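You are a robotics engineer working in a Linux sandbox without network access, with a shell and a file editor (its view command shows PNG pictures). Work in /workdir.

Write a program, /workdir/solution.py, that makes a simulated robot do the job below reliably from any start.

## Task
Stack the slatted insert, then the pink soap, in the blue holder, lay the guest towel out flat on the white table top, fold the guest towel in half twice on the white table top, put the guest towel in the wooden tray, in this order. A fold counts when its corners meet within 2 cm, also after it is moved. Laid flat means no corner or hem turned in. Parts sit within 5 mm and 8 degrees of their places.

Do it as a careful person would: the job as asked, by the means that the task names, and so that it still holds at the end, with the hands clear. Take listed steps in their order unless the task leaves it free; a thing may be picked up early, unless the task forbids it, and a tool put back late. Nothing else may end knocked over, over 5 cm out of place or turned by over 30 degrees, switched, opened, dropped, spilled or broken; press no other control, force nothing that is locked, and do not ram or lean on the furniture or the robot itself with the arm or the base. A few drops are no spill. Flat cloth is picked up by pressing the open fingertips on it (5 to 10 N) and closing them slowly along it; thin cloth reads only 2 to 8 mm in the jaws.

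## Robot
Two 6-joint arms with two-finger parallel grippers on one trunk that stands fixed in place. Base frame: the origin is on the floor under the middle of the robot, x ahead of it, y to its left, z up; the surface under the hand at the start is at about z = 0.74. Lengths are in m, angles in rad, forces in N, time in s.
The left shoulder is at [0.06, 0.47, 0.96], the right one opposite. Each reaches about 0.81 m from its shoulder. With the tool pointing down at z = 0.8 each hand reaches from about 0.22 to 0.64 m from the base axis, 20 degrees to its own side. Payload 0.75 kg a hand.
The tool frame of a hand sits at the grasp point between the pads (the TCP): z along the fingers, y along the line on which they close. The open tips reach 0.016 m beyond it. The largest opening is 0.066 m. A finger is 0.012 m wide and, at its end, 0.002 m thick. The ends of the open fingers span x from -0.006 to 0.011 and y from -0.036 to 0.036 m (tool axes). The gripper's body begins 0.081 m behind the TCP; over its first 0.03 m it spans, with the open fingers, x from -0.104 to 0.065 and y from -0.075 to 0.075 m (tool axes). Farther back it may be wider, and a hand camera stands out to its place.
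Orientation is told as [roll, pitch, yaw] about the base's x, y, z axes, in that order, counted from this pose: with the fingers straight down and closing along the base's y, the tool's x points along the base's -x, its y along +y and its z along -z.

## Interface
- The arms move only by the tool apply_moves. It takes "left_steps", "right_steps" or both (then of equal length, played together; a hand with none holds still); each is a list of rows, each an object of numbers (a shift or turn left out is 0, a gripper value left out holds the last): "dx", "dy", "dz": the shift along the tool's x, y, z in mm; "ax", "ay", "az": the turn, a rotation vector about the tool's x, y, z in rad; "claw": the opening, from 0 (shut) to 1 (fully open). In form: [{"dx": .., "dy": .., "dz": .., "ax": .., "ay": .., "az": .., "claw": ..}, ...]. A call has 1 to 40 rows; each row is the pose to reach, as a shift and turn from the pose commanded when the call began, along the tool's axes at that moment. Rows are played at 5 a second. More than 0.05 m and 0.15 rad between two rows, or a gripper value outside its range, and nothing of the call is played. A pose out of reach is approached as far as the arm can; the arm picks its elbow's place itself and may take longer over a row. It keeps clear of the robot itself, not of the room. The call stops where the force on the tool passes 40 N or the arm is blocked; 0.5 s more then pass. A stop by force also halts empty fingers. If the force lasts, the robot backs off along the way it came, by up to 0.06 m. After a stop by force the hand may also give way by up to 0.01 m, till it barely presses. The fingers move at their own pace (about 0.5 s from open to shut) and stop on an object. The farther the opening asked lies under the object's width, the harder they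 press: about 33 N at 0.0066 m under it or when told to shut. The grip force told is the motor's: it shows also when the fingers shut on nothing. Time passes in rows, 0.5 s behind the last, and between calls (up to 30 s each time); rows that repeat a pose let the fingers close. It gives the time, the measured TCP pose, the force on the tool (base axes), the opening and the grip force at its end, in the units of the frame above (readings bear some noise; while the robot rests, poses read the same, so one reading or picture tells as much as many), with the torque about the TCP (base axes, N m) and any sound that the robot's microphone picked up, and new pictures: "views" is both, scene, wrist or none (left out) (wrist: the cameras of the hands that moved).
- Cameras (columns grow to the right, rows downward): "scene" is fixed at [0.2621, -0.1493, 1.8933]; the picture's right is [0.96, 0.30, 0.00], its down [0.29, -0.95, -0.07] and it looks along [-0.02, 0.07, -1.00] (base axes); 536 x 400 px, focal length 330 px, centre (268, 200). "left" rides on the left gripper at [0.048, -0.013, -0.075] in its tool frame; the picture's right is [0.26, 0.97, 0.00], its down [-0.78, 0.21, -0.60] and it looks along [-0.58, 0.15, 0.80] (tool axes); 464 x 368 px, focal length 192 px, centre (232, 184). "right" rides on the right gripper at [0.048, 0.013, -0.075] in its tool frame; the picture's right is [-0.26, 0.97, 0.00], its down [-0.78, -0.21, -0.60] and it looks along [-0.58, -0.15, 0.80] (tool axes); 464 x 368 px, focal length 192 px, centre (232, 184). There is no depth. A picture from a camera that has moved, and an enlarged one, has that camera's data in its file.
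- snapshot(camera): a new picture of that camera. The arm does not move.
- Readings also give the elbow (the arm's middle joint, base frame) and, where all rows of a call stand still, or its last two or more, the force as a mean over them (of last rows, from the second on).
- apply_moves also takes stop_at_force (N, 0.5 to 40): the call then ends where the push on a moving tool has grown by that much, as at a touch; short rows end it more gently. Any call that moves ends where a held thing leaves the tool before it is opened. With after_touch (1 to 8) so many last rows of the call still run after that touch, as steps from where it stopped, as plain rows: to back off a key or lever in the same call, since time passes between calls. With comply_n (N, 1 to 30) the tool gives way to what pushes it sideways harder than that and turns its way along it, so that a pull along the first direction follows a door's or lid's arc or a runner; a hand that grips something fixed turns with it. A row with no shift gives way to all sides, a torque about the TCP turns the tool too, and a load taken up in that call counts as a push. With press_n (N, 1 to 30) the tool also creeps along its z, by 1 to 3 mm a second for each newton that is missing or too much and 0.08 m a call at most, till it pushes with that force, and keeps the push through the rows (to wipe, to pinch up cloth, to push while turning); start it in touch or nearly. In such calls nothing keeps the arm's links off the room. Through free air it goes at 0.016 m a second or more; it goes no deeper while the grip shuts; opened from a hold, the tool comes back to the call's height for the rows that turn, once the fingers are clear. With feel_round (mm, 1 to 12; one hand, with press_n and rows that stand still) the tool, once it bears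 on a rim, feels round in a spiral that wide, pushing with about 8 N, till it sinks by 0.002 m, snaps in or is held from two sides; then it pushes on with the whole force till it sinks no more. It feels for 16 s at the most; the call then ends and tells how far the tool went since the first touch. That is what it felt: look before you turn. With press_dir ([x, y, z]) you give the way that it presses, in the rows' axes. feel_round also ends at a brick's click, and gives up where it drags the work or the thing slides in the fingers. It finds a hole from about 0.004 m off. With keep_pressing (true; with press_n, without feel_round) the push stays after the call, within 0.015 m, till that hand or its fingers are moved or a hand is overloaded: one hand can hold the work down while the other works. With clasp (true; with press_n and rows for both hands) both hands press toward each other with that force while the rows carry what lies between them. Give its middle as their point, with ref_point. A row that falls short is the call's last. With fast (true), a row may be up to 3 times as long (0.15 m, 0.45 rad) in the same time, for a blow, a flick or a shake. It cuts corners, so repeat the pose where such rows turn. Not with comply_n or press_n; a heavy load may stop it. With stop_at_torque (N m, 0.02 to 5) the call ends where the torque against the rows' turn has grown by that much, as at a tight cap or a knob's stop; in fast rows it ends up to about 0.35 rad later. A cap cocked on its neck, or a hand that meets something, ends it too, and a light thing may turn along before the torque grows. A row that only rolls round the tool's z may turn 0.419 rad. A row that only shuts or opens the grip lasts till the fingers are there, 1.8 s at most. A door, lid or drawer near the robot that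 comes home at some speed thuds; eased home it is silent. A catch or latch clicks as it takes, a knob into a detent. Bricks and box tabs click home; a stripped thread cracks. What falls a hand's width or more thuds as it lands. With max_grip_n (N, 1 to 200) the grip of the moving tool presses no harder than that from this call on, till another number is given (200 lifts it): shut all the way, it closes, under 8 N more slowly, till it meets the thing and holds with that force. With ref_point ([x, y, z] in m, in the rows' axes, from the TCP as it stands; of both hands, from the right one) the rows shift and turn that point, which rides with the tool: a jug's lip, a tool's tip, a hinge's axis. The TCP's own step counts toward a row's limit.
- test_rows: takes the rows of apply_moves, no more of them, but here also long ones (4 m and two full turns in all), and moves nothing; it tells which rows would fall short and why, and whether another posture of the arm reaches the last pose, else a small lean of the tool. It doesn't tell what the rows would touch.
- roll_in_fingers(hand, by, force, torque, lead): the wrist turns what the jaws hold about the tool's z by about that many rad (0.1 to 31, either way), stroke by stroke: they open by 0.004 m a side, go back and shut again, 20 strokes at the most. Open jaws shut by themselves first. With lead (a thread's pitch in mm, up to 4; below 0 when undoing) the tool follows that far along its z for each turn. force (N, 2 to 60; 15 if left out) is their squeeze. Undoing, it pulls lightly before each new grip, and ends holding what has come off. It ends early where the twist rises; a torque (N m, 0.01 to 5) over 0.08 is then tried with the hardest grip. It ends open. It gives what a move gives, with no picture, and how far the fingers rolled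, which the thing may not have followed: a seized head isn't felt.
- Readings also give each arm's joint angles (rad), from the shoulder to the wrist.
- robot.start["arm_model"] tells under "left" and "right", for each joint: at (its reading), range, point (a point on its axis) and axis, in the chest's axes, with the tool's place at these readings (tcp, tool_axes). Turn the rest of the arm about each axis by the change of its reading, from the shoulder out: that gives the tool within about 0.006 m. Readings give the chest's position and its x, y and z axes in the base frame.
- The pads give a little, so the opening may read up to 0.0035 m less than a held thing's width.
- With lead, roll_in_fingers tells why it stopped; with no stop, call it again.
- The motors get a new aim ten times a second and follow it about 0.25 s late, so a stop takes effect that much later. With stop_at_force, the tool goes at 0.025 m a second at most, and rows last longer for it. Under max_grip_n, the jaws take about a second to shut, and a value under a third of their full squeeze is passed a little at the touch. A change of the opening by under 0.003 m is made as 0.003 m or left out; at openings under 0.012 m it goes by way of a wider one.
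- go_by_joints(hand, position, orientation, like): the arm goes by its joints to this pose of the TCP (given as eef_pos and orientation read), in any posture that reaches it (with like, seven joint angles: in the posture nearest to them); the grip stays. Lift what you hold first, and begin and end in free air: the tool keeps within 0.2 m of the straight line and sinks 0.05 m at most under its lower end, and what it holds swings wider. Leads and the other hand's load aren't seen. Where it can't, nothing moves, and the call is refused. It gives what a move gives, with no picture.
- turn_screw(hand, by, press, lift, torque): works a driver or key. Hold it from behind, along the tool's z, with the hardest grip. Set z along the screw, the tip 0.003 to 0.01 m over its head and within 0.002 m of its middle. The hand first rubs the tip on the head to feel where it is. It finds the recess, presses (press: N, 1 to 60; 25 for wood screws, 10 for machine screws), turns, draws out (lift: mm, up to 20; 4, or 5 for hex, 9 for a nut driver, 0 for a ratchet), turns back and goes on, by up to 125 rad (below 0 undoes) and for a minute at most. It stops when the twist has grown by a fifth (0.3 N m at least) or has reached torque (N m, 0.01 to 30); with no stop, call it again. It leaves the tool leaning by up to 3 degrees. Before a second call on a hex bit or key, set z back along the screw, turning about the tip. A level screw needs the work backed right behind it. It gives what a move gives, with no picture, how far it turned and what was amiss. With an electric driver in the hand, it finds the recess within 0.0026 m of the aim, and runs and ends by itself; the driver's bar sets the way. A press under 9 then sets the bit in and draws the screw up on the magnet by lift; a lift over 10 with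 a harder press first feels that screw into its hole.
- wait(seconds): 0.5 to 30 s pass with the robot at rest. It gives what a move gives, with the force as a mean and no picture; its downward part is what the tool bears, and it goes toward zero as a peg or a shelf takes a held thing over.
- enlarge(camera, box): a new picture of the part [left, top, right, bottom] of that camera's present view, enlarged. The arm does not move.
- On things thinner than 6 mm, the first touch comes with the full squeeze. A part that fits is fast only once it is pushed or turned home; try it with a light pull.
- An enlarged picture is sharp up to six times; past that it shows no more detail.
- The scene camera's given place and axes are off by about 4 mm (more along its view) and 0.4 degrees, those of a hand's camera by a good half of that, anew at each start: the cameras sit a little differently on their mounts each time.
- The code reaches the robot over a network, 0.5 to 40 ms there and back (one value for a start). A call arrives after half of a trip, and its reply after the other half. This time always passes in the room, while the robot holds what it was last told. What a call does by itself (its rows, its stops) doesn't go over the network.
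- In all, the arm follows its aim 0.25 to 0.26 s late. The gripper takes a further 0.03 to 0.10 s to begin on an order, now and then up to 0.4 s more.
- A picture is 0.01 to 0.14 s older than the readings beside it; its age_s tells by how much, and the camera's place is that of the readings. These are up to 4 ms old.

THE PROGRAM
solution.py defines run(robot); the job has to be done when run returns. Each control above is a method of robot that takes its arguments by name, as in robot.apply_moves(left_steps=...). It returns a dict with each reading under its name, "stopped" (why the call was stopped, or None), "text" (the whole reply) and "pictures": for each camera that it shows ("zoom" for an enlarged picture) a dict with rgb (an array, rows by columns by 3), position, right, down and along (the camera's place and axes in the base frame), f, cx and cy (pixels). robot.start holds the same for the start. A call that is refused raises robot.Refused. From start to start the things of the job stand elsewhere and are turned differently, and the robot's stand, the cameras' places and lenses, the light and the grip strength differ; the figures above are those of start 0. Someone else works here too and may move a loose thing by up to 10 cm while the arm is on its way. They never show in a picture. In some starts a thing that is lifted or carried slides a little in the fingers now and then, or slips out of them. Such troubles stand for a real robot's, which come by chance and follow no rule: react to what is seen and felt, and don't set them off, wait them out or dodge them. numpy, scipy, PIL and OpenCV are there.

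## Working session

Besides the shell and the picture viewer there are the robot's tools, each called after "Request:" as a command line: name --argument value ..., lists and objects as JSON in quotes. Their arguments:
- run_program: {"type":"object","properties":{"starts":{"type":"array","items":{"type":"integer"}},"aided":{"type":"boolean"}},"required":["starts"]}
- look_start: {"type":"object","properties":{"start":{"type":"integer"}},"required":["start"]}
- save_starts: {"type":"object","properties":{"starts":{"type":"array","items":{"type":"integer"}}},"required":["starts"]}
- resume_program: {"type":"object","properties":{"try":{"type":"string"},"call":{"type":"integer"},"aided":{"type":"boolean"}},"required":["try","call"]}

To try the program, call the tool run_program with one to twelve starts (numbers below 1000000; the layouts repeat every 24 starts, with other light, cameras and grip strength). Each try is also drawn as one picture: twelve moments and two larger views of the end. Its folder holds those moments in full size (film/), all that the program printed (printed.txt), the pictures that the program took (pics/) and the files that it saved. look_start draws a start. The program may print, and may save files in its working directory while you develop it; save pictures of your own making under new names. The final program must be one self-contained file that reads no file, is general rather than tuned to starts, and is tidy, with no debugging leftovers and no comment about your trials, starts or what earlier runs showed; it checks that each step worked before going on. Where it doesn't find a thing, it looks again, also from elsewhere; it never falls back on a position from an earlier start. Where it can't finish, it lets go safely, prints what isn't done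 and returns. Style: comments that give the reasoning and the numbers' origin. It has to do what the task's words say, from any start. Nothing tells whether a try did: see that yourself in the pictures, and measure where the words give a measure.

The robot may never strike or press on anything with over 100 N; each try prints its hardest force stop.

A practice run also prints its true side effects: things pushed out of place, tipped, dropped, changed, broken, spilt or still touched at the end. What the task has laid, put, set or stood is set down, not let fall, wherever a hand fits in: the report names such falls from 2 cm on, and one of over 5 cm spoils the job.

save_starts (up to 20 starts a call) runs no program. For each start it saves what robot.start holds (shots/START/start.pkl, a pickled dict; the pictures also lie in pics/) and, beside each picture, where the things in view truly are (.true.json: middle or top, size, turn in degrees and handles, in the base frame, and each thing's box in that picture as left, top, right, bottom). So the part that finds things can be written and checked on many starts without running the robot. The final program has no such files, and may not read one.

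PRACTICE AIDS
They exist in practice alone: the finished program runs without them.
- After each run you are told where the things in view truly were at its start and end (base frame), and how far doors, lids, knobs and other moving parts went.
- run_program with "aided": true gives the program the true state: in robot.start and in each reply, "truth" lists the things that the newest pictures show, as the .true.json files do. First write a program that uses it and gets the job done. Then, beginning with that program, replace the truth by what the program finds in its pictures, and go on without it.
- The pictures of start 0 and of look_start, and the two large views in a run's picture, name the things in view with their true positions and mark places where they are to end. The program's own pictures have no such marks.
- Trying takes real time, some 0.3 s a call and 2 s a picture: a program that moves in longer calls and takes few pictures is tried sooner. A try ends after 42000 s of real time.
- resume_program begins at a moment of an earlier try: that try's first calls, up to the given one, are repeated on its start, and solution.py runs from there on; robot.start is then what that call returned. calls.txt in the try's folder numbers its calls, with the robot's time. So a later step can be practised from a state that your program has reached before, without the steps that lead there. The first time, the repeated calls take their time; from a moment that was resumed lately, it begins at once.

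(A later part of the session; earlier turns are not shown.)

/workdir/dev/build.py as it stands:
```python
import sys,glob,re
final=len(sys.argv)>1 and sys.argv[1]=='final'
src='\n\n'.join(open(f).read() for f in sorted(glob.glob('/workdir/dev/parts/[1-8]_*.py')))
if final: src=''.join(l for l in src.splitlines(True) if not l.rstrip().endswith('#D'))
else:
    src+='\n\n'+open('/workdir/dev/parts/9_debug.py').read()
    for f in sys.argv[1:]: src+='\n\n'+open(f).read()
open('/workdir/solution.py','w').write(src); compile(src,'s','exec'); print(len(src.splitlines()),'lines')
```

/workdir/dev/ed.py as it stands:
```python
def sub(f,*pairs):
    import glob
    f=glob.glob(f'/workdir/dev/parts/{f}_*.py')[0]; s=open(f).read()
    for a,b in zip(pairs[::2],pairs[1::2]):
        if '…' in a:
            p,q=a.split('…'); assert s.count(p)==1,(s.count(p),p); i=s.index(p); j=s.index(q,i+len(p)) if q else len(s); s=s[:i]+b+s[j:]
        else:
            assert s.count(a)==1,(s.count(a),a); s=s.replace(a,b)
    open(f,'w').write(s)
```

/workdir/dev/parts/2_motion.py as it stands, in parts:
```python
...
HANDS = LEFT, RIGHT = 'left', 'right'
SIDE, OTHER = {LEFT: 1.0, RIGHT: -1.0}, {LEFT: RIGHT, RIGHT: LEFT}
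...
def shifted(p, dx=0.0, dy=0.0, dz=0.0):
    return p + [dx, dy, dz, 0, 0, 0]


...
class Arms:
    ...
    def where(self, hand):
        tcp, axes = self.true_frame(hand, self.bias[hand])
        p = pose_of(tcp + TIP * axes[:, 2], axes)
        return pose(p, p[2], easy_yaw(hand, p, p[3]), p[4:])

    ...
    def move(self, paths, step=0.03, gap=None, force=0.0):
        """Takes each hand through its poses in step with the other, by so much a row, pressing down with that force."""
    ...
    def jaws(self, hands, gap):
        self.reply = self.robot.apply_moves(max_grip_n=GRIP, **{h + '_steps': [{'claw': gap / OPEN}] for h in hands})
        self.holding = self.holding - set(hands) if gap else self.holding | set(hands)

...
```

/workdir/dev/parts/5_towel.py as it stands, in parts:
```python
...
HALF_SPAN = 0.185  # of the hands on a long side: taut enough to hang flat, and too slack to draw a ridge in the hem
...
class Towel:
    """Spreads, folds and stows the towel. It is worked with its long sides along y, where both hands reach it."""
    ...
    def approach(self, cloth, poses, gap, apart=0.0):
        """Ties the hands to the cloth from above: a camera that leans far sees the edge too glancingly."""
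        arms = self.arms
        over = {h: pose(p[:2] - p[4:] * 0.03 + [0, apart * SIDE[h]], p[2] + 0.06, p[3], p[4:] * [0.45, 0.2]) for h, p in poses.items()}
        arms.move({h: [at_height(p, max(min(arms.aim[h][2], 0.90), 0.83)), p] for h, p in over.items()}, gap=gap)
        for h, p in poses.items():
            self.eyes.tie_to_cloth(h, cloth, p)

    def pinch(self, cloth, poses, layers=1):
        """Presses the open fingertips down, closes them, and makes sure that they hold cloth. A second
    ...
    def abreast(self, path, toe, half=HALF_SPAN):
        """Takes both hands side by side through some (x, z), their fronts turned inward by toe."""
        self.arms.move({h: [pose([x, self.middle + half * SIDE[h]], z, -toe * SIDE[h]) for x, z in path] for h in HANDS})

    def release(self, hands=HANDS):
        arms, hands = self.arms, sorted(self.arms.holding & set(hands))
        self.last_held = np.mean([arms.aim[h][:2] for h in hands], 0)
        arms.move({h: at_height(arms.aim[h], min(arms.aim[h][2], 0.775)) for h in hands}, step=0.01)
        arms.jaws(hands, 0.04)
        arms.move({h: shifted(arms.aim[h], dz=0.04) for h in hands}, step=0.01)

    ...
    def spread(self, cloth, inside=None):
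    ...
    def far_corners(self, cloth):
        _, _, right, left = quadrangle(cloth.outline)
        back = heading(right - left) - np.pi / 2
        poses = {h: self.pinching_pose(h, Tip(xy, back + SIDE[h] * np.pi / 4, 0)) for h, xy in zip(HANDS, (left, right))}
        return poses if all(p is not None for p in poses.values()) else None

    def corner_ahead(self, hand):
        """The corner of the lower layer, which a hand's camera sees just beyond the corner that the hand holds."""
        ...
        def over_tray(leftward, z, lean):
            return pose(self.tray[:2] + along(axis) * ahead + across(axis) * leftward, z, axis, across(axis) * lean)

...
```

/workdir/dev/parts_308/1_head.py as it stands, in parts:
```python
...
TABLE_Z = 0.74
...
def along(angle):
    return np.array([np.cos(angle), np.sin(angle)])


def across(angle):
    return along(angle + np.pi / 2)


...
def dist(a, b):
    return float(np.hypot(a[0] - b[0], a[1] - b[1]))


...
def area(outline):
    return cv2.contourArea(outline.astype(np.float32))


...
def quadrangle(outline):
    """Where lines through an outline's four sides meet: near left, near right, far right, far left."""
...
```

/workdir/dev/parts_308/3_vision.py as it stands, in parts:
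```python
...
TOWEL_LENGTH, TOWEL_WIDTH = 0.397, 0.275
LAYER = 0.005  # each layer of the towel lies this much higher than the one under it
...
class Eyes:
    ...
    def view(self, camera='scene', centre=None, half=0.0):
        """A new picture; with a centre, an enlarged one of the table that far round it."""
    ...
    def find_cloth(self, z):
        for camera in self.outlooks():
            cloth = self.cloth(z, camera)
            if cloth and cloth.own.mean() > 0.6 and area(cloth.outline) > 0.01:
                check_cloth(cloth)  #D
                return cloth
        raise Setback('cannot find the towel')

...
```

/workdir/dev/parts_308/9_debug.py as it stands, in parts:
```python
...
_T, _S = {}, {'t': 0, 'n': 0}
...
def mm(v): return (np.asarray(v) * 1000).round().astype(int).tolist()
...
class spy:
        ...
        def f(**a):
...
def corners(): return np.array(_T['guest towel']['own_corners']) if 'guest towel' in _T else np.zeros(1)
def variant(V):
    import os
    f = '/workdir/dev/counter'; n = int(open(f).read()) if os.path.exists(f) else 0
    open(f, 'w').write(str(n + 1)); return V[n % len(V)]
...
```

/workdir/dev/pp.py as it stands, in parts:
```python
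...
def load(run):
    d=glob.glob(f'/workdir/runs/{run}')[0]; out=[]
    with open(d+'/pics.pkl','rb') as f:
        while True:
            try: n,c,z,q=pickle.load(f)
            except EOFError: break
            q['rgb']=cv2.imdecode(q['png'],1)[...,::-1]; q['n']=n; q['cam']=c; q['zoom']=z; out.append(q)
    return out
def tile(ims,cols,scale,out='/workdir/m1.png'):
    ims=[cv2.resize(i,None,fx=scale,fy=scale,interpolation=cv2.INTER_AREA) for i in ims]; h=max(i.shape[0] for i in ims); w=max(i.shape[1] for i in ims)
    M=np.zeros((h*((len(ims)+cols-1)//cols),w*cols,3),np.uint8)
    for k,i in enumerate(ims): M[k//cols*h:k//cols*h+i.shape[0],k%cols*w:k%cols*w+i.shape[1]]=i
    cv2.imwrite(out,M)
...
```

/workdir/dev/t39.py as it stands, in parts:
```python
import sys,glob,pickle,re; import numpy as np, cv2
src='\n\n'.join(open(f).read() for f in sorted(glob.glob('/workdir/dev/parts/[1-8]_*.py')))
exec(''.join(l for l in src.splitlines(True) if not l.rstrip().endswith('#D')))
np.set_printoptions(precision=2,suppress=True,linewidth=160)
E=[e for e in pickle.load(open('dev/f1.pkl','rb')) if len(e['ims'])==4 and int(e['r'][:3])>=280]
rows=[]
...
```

View /workdir/m1.png

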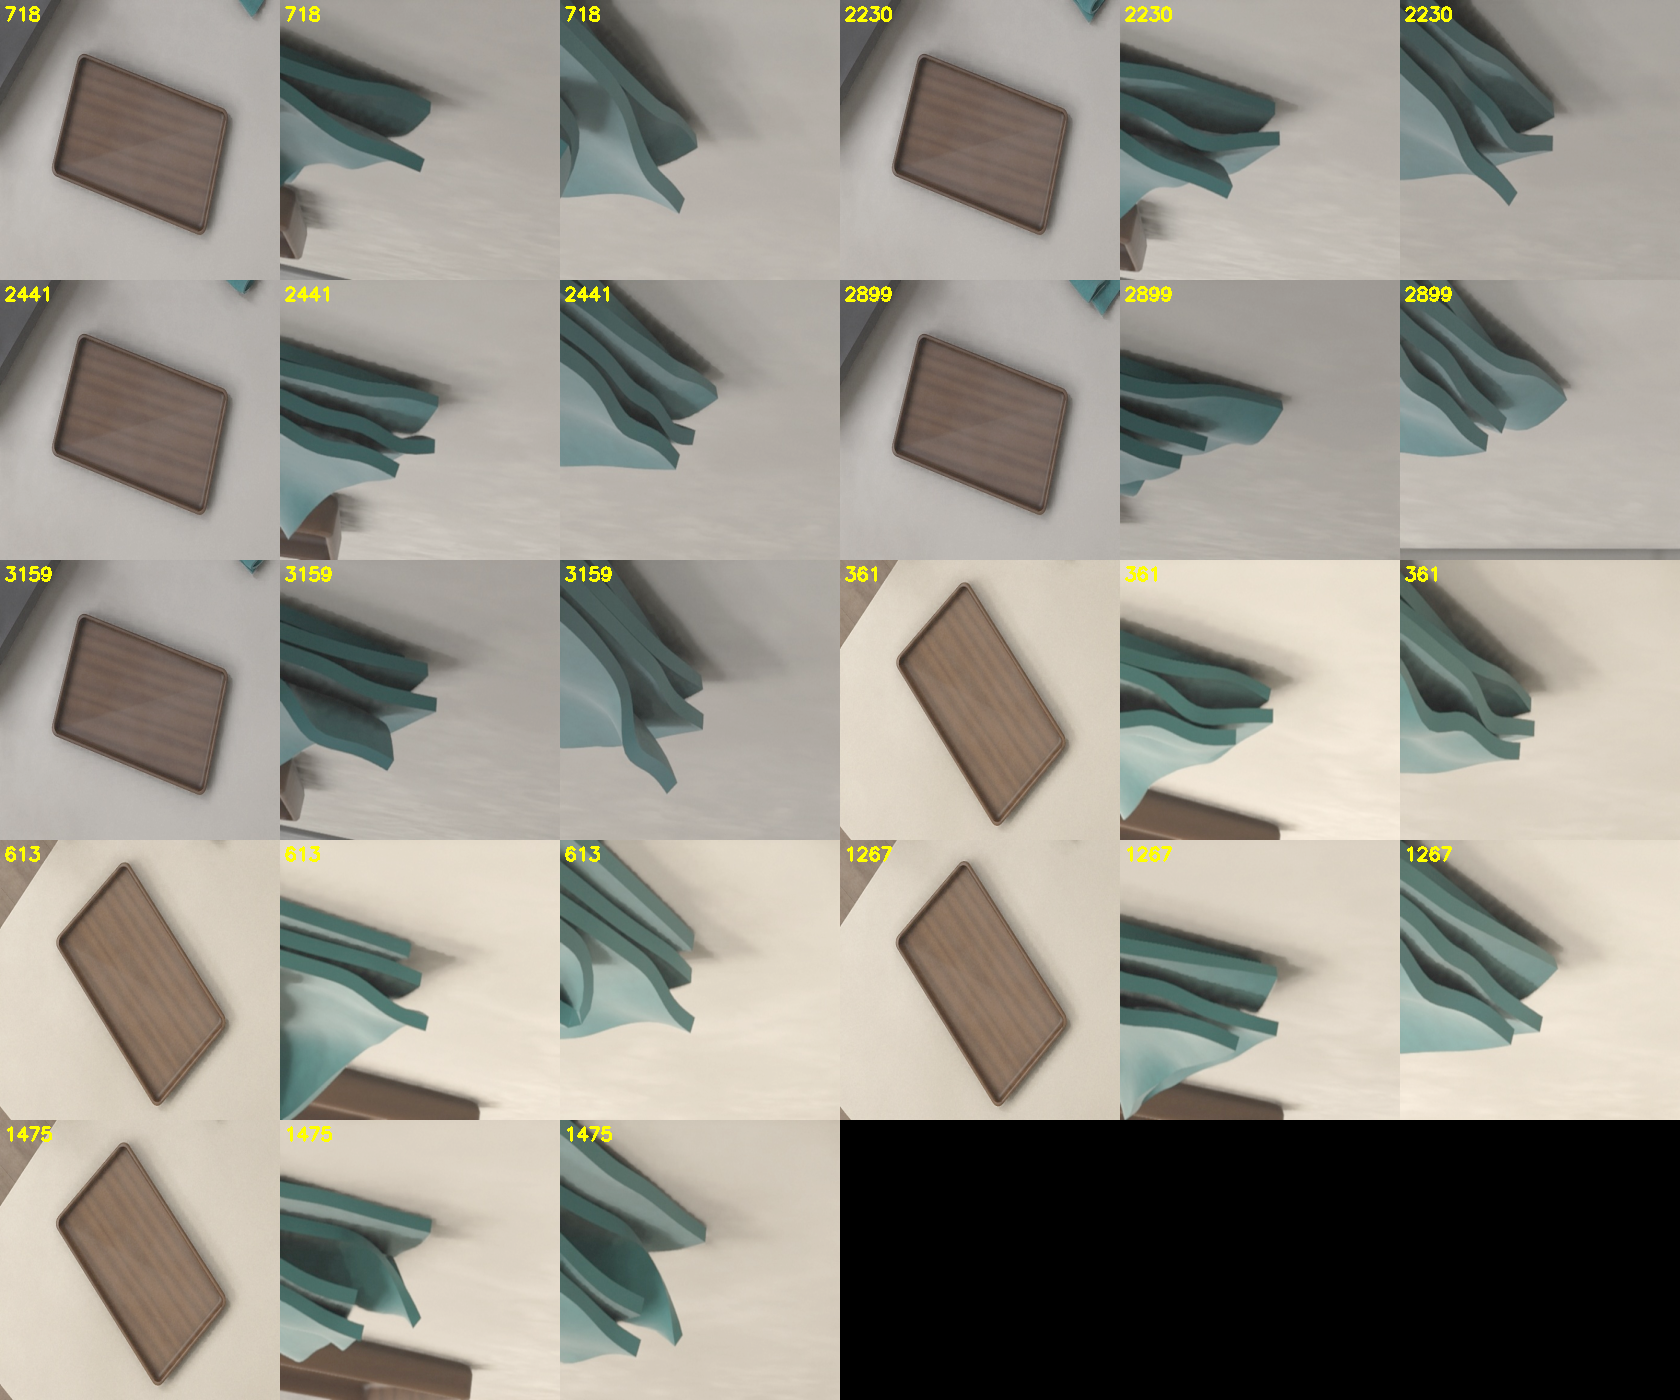

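```bash
cd /workdir; ls runs/311_start155/pics/*.png | wc -l; ls runs/311_start162/pics/*.png | wc -l; ls -l --time-style=full-iso runs/311_start155/pics/*.png | sed -n '1p;2p;3p;100p;$p'; ls -l --time-style=full-iso runs/311_start155/*.* runs/311_start162/*.* | cut -c24-; sed -n '374,470p' runs/311_start155/calls.txt | cut -c1-90; cat runs/311*/calls.txt | awk '{print $4,$5,$6}' | cut -d'(' -f1 | sort | uniq -c | sort -rn | head -5
```

```text
996
776
-rw-r--r-- 1 agent agent 182532 1970-01-01 00:00:00.000000000 +0000 runs/311_start155/pics/000_left.png
-rw-r--r-- 1 agent agent 238990 1970-01-01 00:00:00.000000000 +0000 runs/311_start155/pics/000_right.png
-rw-r--r-- 1 agent agent 299923 1970-01-01 00:00:00.000000000 +0000 runs/311_start155/pics/000_scene.png
-rw-r--r-- 1 agent agent 266751 1970-01-01 00:00:00.000000000 +0000 runs/311_start155/pics/1264_zoom.png
-rw-r--r-- 1 agent agent 299757 1970-01-01 00:00:00.000000000 +0000 runs/311_start155/pics/999_scene.png
t    84695 1970-01-01 00:00:00.000000000 +0000 runs/311_start155/calls.txt
t  1034889 1970-01-01 00:00:00.000000000 +0000 runs/311_start155/film.png
t    70693 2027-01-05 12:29:40.741326871 +0000 runs/311_start155/log.txt
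t    20768 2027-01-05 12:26:38.257319174 +0000 runs/311_start155/low.pkl
t 43253424 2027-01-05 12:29:40.637326867 +0000 runs/311_start155/pics.pkl
t        6 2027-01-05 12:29:42.169574193 +0000 runs/311_start155/printed.txt
t    95250 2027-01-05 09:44:23.179620543 +0000 runs/311_start155/solution.py
t  1944519 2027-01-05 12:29:40.393326857 +0000 runs/311_start155/state.pkl
t     1204 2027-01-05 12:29:17.401325887 +0000 runs/311_start155/top.pkl
t    63484 1970-01-01 00:00:00.000000000 +0000 runs/311_start162/calls.txt
t  1150322 1970-01-01 00:00:00.000000000 +0000 runs/311_start162/film.png
t    53543 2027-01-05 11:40:41.501202899 +0000 runs/311_start162/log.txt
t    18880 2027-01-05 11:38:29.117197315 +0000 runs/311_start162/low.pkl
t 39317054 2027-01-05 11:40:41.385202894 +0000 runs/311_start162/pics.pkl
t        6 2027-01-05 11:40:43.184301798 +0000 runs/311_start162/printed.txt
t    95250 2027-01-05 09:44:23.300452020 +0000 runs/311_start162/solution.py
t  1493232 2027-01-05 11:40:41.117202883 +0000 runs/311_start162/state.pkl
t      602 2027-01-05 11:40:22.183096307 +0000 runs/311_start162/top.pkl
374 514.1 s apply_moves
375 514.1 s snapshot
376 515.3 s apply_moves
377 516.9 s apply_moves
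378 517.6 s apply_moves
379 518.4 s apply_moves
380 521.5 s apply_moves
381 522.6 s apply_moves
382 531.0 s apply_moves
383 532.0 s apply_moves
384 537.5 s apply_moves
385 539.1 s apply_moves
386 543.7 s apply_moves
387 544.5 s go_by_joints
388 544.5 s snapshot
389 544.6 s enlarge
390 549.5 s apply_moves
391 549.6 s snapshot
392 550.8 s apply_moves
393 552.3 s apply_moves
394 553.1 s apply_moves
395 553.8 s apply_moves
396 554.6 s apply_moves
397 558.1 s apply_moves
398 559.2 s apply_moves
399 567.8 s apply_moves
400 571.4 s apply_moves
401 571.4 s snapshot
402 571.5 s enlarge
403 572.6 s apply_moves
404 573.6 s apply_moves
405 575.1 s apply_moves
406 579.1 s apply_moves
407 579.8 s go_by_joints
408 579.9 s snapshot
409 579.9 s enlarge
410 588.1 s apply_moves
411 588.1 s snapshot
412 589.3 s apply_moves
413 590.9 s apply_moves
414 591.6 s apply_moves
415 592.4 s apply_moves
416 593.1 s apply_moves
417 593.9 s apply_moves
418 594.6 s apply_moves
419 598.2 s apply_moves
420 599.3 s apply_moves
421 607.9 s apply_moves
422 615.0 s apply_moves
423 615.1 s snapshot
424 615.1 s enlarge
425 616.3 s apply_moves
426 617.5 s apply_moves
427 619.0 s apply_moves
428 623.0 s apply_moves
429 623.7 s go_by_joints
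430 623.8 s snapshot
431 623.8 s enlarge
432 630.0 s apply_moves
433 630.0 s snapshot
434 631.2 s apply_moves
435 632.8 s apply_moves
436 633.5 s apply_moves
437 634.3 s apply_moves
438 635.0 s apply_moves
439 635.8 s apply_moves
440 636.5 s apply_moves
441 640.6 s apply_moves
442 641.8 s apply_moves
443 650.4 s apply_moves
444 655.3 s apply_moves
445 655.3 s snapshot
446 655.4 s enlarge
447 656.6 s apply_moves
448 657.5 s apply_moves
449 659.1 s apply_moves
450 663.0 s apply_moves
451 663.8 s go_by_joints
452 663.8 s snapshot
453 663.9 s enlarge
454 667.6 s apply_moves
455 667.7 s snapshot
456 668.9 s apply_moves
457 670.4 s apply_moves
458 671.1 s apply_moves
459 671.9 s apply_moves
460 672.6 s apply_moves
461 673.4 s apply_moves
462 674.1 s apply_moves
463 677.5 s apply_moves
464 678.6 s apply_moves
465 687.3 s apply_moves
466 691.6 s apply_moves
467 691.7 s snapshot
468 691.7 s enlarge
469 692.9 s apply_moves
470 693.9 s apply_moves
   3884 apply_moves  
   1060 snapshot  
    706 enlarge  
    406 go_by_joints  
      2 wait  
```

```bash
cd /workdir; for d in runs/245* runs/268* runs/283* runs/292* runs/305*; do echo $d $(date -r $d/solution.py +%T) $(date -r $d/printed.txt +%T) $(tail -1 $d/calls.txt) $(ls $d/pics/*.png | wc -l); done
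```

```text
runs/245_start48 18:05:41 18:25:41 370 512.1 s enlarge 116
runs/245_start51 18:05:41 18:52:49 908 1366.9 s go_by_joints 249
runs/245_start65 18:05:41 18:29:46 440 609.3 s go_by_joints 137
runs/245_start66 18:05:42 18:45:49 699 980.7 s go_by_joints 192
runs/268_start50 21:09:27 21:57:12 973 1497.8 s go_by_joints 268
runs/268_start52 21:09:28 21:55:37 978 1431.2 s go_by_joints 292
runs/268_start56 21:09:27 21:25:11 434 629.6 s go_by_joints 112
runs/268_start58 21:09:27 22:05:01 987 1607.3 s go_by_joints 263
runs/268_start63 21:09:27 22:05:43 946 1586.2 s go_by_joints 266
runs/268_start70 21:09:28 21:24:51 521 704.0 s go_by_joints 145
runs/283_start75 00:51:48 01:40:56 1169 1815.1 s go_by_joints 320
runs/283_start82 00:51:49 01:30:53 1049 1553.7 s go_by_joints 255
runs/283_start86 00:51:48 01:39:00 1120 1741.6 s go_by_joints 313
runs/283_start87 00:51:49 01:12:07 585 804.8 s enlarge 189
runs/283_start90 00:51:48 01:37:37 1137 1758.6 s go_by_joints 322
runs/292_start103 02:54:22 03:47:23 1337 2011.4 s go_by_joints 335
runs/292_start107 02:54:22 03:59:41 1607 2376.6 s go_by_joints 491
runs/292_start109 02:54:22 03:53:39 1460 2207.6 s go_by_joints 396
runs/292_start112 02:54:22 04:00:27 1539 2403.5 s go_by_joints 433
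runs/292_start116 02:54:22 03:51:46 1459 2125.9 s go_by_joints 378
runs/292_start97 02:54:22 03:54:32 1417 2087.1 s go_by_joints 403
runs/305_start120 06:24:30 06:56:19 1408 1604.4 s go_by_joints 621
runs/305_start125 06:24:31 08:26:32 2775 4233.8 s go_by_joints 762
runs/305_start131 06:24:30 07:19:31 1401 1846.2 s apply_moves 329
runs/305_start138 06:24:31 07:00:09 1226 1692.6 s go_by_joints 416
```

```bash
cd /workdir; cat > dev/t41.py <<'EOF'
import sys,re,pickle; sys.path.insert(0,'/workdir/dev'); from pp import *
np.set_printoptions(precision=2,suppress=True,linewidth=160)
E=[e for e in pickle.load(open('dev/f1.pkl','rb')) if len(e['ims'])==4]
R=[]
for e in E:
    P=re.findall(r"\('(.)', \[(.*?)\], \[(.*?)\]",e['pin'])
    if len(P)!=2: continue
    g=[int(x) for x in re.findall(r'\d+',e['gaps'].split('gaps')[1])]
    for k,(h,p,d) in enumerate(P):
        p,d=np.array(eval(p)),np.array(eval(d)); s=1-2*k; f=np.array(e['f'][1-k])
        spring=(f-e['rel'][k][:2]-[e['err'][k][0],0])*[1,-s]
        R.append((k,spring[0],spring[1],(d[0]-s*d[1])/1.41,(-d[0]-s*d[1])/1.41,g[k],abs(p[3]),np.hypot(*p[4:]),e))
A=np.array([r[:-1] for r in R],float)
for k in (0,1):
    a=A[A[:,0]==k]; m=a[:,1]+.6*a[:,2]; print(len(a),np.corrcoef(np.c_[m,a[:,3:]].T)[0],a[:,3:5].mean(0),a[:,3:5].std(0)); print(np.sort(a[:,1]).astype(int))
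im=np.full((420,840,3),255,np.uint8)
for a in A: cv2.circle(im,(int(a[0]*420+170+a[1]*7),int(330-a[2]*7)),4,(0,0,255) if a[5]>33 else (255,0,0),-1)
S=sorted([r for r in R if r[0]==0 and int(r[-1]['r'][:3])>=292],key=lambda r:r[1])[::4]
ims=[]
for r in S:
    i=np.ascontiguousarray(r[-1]['ims'][0]['rgb'][90:330,90:370,::-1]); cv2.putText(i,'%d g%d'%(r[1],r[5]),(4,20),0,.6,(0,255,255),2); ims.append(i)
tile(ims+[cv2.resize(im[:,:420],(240,240)),cv2.resize(im[:,420:],(240,240))],5,1)
EOF
python3 dev/t41.py
```

```text
84 [ 1.   -0.05 -0.13 -0.21 -0.02   nan] [-2.19 -0.6 ] [1.23 1.02]
[-22 -16 -14 -11  -9  -9  -9  -7  -7  -6  -6  -5  -5  -5  -5  -4  -4  -4  -3  -3  -3  -3  -2  -2  -2  -1  -1   0   0   0   1   1   1   1   1   1   2   2   2
   2   2   3   3   3   3   3   4   4   5   5   6   6   6   6   7   7   7   7   9  10  10  11  11  11  11  11  11  12  12  12  12  13  13  13  13  14  14  14
  15  16  16  16  21  22]
84 [ 1.   -0.09 -0.1   0.33 -0.02  0.02] [-1.6  -1.71] [1.5  1.69]
[-26 -23 -22 -20 -20 -20 -19 -19 -19 -18 -18 -17 -17 -17 -17 -17 -17 -16 -16 -15 -15 -15 -15 -15 -14 -14 -14 -14 -14 -14 -14 -14 -14 -13 -12 -11 -10  -9  -9
  -9  -9  -8  -8  -7  -7  -7  -7  -5  -5  -5  -5  -4  -4  -3  -3  -3  -3  -3  -2  -2  -2  -1  -1  -1   0   0   0   0   1   2   2   2   3   3   3   3   4   4
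   4   5   6   8  10  13]
numpy/lib/_function_base_impl.py:3065: RuntimeWarning: invalid value encountered in divide
  c /= stddev[:, None]
numpy/lib/_function_base_impl.py:3066: RuntimeWarning: invalid value encountered in divide
  c /= stddev[None, :]
```

View /workdir/m1.png

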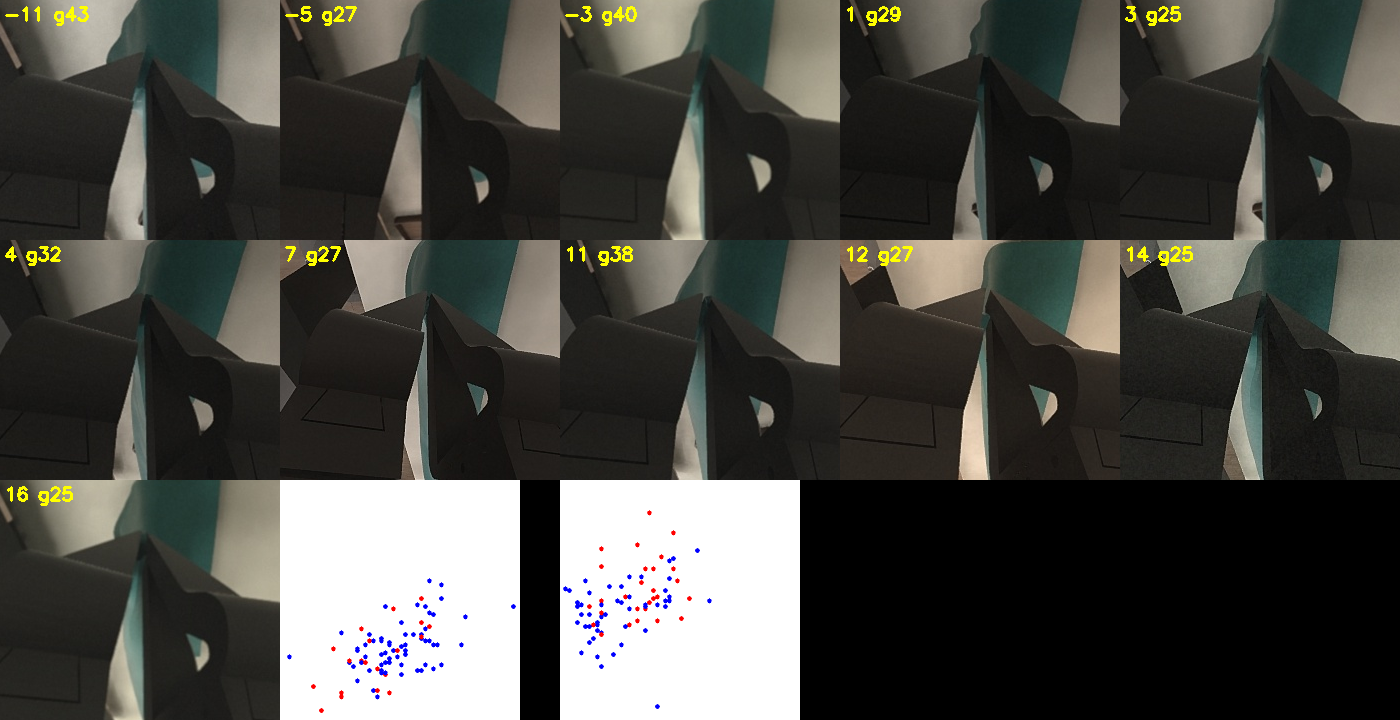

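```bash
cd /workdir; cat dev/dr.py; python3 dev/dr.py 311 305 292 | cut -c1-1500
```

```text
"dr.py runs: diagonal draws as gap/span, * = after REDO"
import sys,glob,re
for a in sys.argv[1:]:
  for d in sorted(glob.glob(f'/workdir/runs/{a}*')):
    o='';g=None
    for l in open(d+'/log.txt'):
        t=l.split(' ',1)[1].strip()
        if 'REDO' in t: o+=' | '
        if t.startswith('gaps'): g=re.findall(r'\d+',t)
        if t.startswith('span'): o+='%s/%s '%(g and g[0],re.findall(r'\d+|None',t)[0][:2]); g=None
        if t.startswith('peak') and not o.endswith('P '): o+='P '
    print(d[-12:].split('start')[1],o)
155 34/43 46/44 P  | 82/20 60/38 40/16 36/38 80/41 24/45 P 22/47 P  | 56/36 40/41 68/38 22/45 P 28/45 P 16/45 P 42/42 42/45 P  | 96/19 52/38 36/35 52/45 P  | 90/30 24/44 P  | 66/32 64/38 40/41 80/39 22/46 P  | 80/30 72/36 56/43 30/47 P  | 52/36 52/43 40/43 40/47 P  | 102/29 50/38 40/44 P  | 60/37 26/46 32/46 P  | 44/37 24/45 P  | 64/49 22/37 62/41 28/45 P  | 116/19 44/43 48/46 P 
162 62/41 29/40 62/46 P  | 94/30 86/36 43/37 122/39 31/40 19/47 P  | 38/39 31/46 14/46 P  | 91/28 36/38 29/41 70/22 60/36 41/47 P  | 79/32 53/36 26/46 P  | 115/19 43/45 P  | 74/32 41/37 115/36 60/38 36/39 55/38 34/61 91/38 41/32 41/43 26/46 P  | 91/30 65/35 38/37 50/38 36/41 41/45 P  | 122/19 38/43 41/45 P  | 103/21 38/46 P 
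120 81/40 39/45 P  | 72/21 30/44 P 
125 80/42 40/46 P  | 112/20 35/46 P  | 70/32 53/39 55/45 P  | 123/41 35/46 P  | 70/34 43/14 35/37 53/42 37/46 P  | 57/38 47/39 63/37 25/46 P 53/47 P  | 60/32 40/38 55/38 53/38 40/43 112/41 40/41 97/39 32/43 45/44 43/42 63/40 67/42 40/36 43/37 45/46 P  | 110/20 30/44 P  | 60/34 40/45 P 20/46 P 25/46 P  | 70/30 27/36 45/32 27/45 P 
131 34/41 54/47 P  | 71/19 24/47 P  | 48/37 27/46 P 
138 62/41 41/44 P  | 49/34 57/37 27/42 46/43 38/46 14/46 P  | 86/19 59/29 54/30 22/18 
103 61/43 38/39 49/41 41/43 119/44 P  | 106/19 50/45 P 41/44 P  | 86/28 40/35 85/37 25/45 P 
107 29/44 P  | 109/19 38/40 54/41 30/41 56/45 P  | 86/19 44/46 P 25/45 P  | 82/30 37/34 41/45 P  | 90/22 29/46 P  | 84/30 54/36 52/38 20/46 P 
109 66/41 42/47 P  | 116/19 46/41 40/39 50/38 36/47 P  | 50/38 50/39 24/43 27/43 53/37 60/34 42/44 P  | 85/28 62/36 24/45 P  | 87/31 56/35 58/38 50/36 62/38 27/38 39/41 27/45 P 
112 61/36 27/42 26/45 P  | 128/17 32/42 40/45 P  | 118/17 48/39 37/42 61/45 P 24/44 P  | 30/39 22/46 P  | 61/33 26/46 P 30/46 P  | 54/32 46/37 35/46 P  | 90/31 80/36 
116 68/44 P  | 114/19 34/41 36/46 P  | 116/19 49/45 P  | 110/19 78/41 40/46 P  | 123/32 27/46 P 
97 50/46 P  | 126/19 34/40 39/43 28/45 P  | 134/18 34/44 P  | 120/19 45/41 45/45 P 34/44 P  | 87/31 31/36 31/36 39/40 25/40 22/44 22/46 P 
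```

```bash
cd /workdir/dev; cat > e42.py <<'EOF'
from ed import sub
sub(5,'''        self.release()
        self.folds, self.facing = 1, -np.pi / 2''','''        for h in HANDS: log('  held', h, mm(self.corner_ahead(h)), mm(arms.where(h)), mm(corners())) if 0 else self.eyes.view(h)  #D
        self.eyes.view('scene', [goals[LEFT][0] - .08, middle], .24); log('  down', mm([arms.where(h)[:2] for h in HANDS]), mm(corners()))  #D
        self.release()
        arms.move({h: shifted(goals[h], -0.05, 0, 0.80) for h in HANDS})  #D
        log('  after', mm([self.corner_ahead(h) for h in HANDS]), mm(corners()))  #D
        self.folds, self.facing = 1, -np.pi / 2''',
'''        self.approach(cloth, poses, gap, apart)
''','''        gap, force = _S.pop('pinch', (gap, force))  #D
        self.approach(cloth, poses, gap, apart)
''',
'''        log('NOTE', 'REDO')  #D
''','''        log('NOTE', 'REDO')  #D
        if 'rng' in _S: _S['pinch'] = [(.035, 4.), (.045, 3.), (.028, 6.)][_S['rng'].integers(3)]; log('NOTE', 'p%.3f/%d' % _S['pinch'])  #D
''',
'for depth in (0.014, 0.022, 0.030):','for depth in NIP_DEPTHS:',
'over_tray(0.09, 0.81, -0.3)','over_tray(0.09, 0.81, WOUND)','over_tray(-0.03, 0.81, -0.3)','over_tray(-0.03, 0.81, WOUND)',
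'MEETING = 0.019','NIP_DEPTHS, WOUND = (0.014, 0.022, 0.030), -0.3\nMEETING = 0.019')
EOF
python3 e42.py; cat > x29.py <<'EOF'
import os, time as _time
class Cap(BaseException): pass
def grip_loop(self):
    arms, rng = self.arms, _S['rng']
    cloth = self.eyes.find_cloth(TABLE_Z + LAYER); c = corners(); far = c[np.argsort(c[:, 0])[2:]]; far = dict(zip(HANDS, far[np.argsort(-far[:, 1])]))
    if _S.get('pend'):
        for h, (v, off, hand, gap) in _S.pop('pend').items(): log('GRIP', h, *v, gap, *mm((far[h][:2] - off - hand) * [1, -SIDE[h]]), mm(far[h][2]))
    poses = area(cloth.outline) > .92 * TOWEL_LENGTH * TOWEL_WIDTH and max(f[2] for f in far.values()) < .747 and dist(*far.values()) > .38 and self.far_corners(cloth)
    if not poses: self.lays = 0; self.spread(cloth); return False
    q = quadrangle(cloth.outline); off = {LEFT: far[LEFT][:2] - q[3], RIGHT: far[RIGHT][:2] - q[2]}; opening = rng.choice([40, 16])
    V = {h: (rng.choice([-9, 0, 9]), rng.choice([0, 9]), opening) for h in HANDS}
    self.pinch(cloth, {h: shifted(p, *(across(p[3]) * SIDE[h] * V[h][0] + along(p[3]) * V[h][1]) / 1000) for h, p in poses.items()}); self.misses = 0
    self.abreast([(self.near + x, z) for x, z in [(.1, .95), (-.01, 1.04), (-.01, .99), (.12, .94), (.2, .82), (.225, .80)]], 1.9, HALF_SPAN + .007)
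    arms.move({h: [shifted(arms.aim[h], .025, 0, -.025), shifted(arms.aim[h], .045, 0, -.044)] for h in HANDS}, step=.015)
    _S['pend'] = {h: (V[h], off[h], arms.where(h)[:2], mm(arms.gap(h) * 10)) for h in HANDS}
    arms.jaws(HANDS, opening / 1000); arms.move({h: shifted(arms.aim[h], dz=0.04) for h in HANDS}, step=0.01)
    return False
_run, _approve, _log, _tray = run, Towel.approve, log, Towel.spread_in_tray
def log(*a):
    _log(*a)
    if _time.time() - _S['t0'] > 2250: raise Cap
def approve(self, cloth):
    global NIP_DEPTHS, WOUND
    self.start_over = lambda c: setattr(self, 'approved', True); self.expected = np.zeros((4, 2))
    try: _approve(self, cloth)
    finally: del self.start_over
    NIP_DEPTHS, WOUND = [((.014, .022, .03), -.6), ((.022, .03), -.3), ((.019, .026), -.55)][_S['rng'].integers(3)]
    if self.approved: log('NOTE', 'c%d/%.2f' % (mm(NIP_DEPTHS[0]), WOUND))
def run(robot):
    k = int(os.getcwd().split('start')[-1]) if 'start' in os.getcwd() else variant(range(12))
    _S.update(rng=np.random.default_rng(k), t0=T0)
    if k % 3 == 0: Towel.step = grip_loop
    Towel.approve = approve; Towel.spread_in_tray = lambda s, c: _tray(s, c) + 1
    try: _run(robot)
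    except Cap: print('cap')
EOF
echo "T0 = $(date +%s) + 60" >> x29.py; sed -i 's/t0=T0/t0=_time.time()/' x29.py; cd ..; python3 dev/build.py dev/x29.py; grep -n "time.time\|getcwd" dev/x*.py dev/exp*.py | grep -v x29 | head -3
```

```text
1677 lines
```

```bash
cd /workdir/dev; python3 - <<'EOF'
s=open('x29.py').read()
s=s.replace("> 2250: raise","> 2300 or _S['t'] > 1400: raise")
s=s.replace("variant(range(12))","slot()")
s=s.replace("def run(robot):","""def slot():
    for k in range(99):
        with suppress(FileExistsError): os.mkdir(f'/workdir/dev/slots/{k}'); return k
def run(robot):""")
open('x29.py','w').write(s)
EOF
rm -rf slots; mkdir slots; cd ..; python3 dev/build.py dev/x29.py; grep -n "held'" solution.py | cut -c1-120
```

```text
1680 lines
863:            log('  held', held is not None and mm(np.r_[held[:2] - hand[:2], wrap(held[2] - hand[3], np.pi)]), round
1271:        for h in HANDS: log('  held', h, mm(self.corner_ahead(h)), mm(arms.where(h)), mm(corners())) if 0 else self
```

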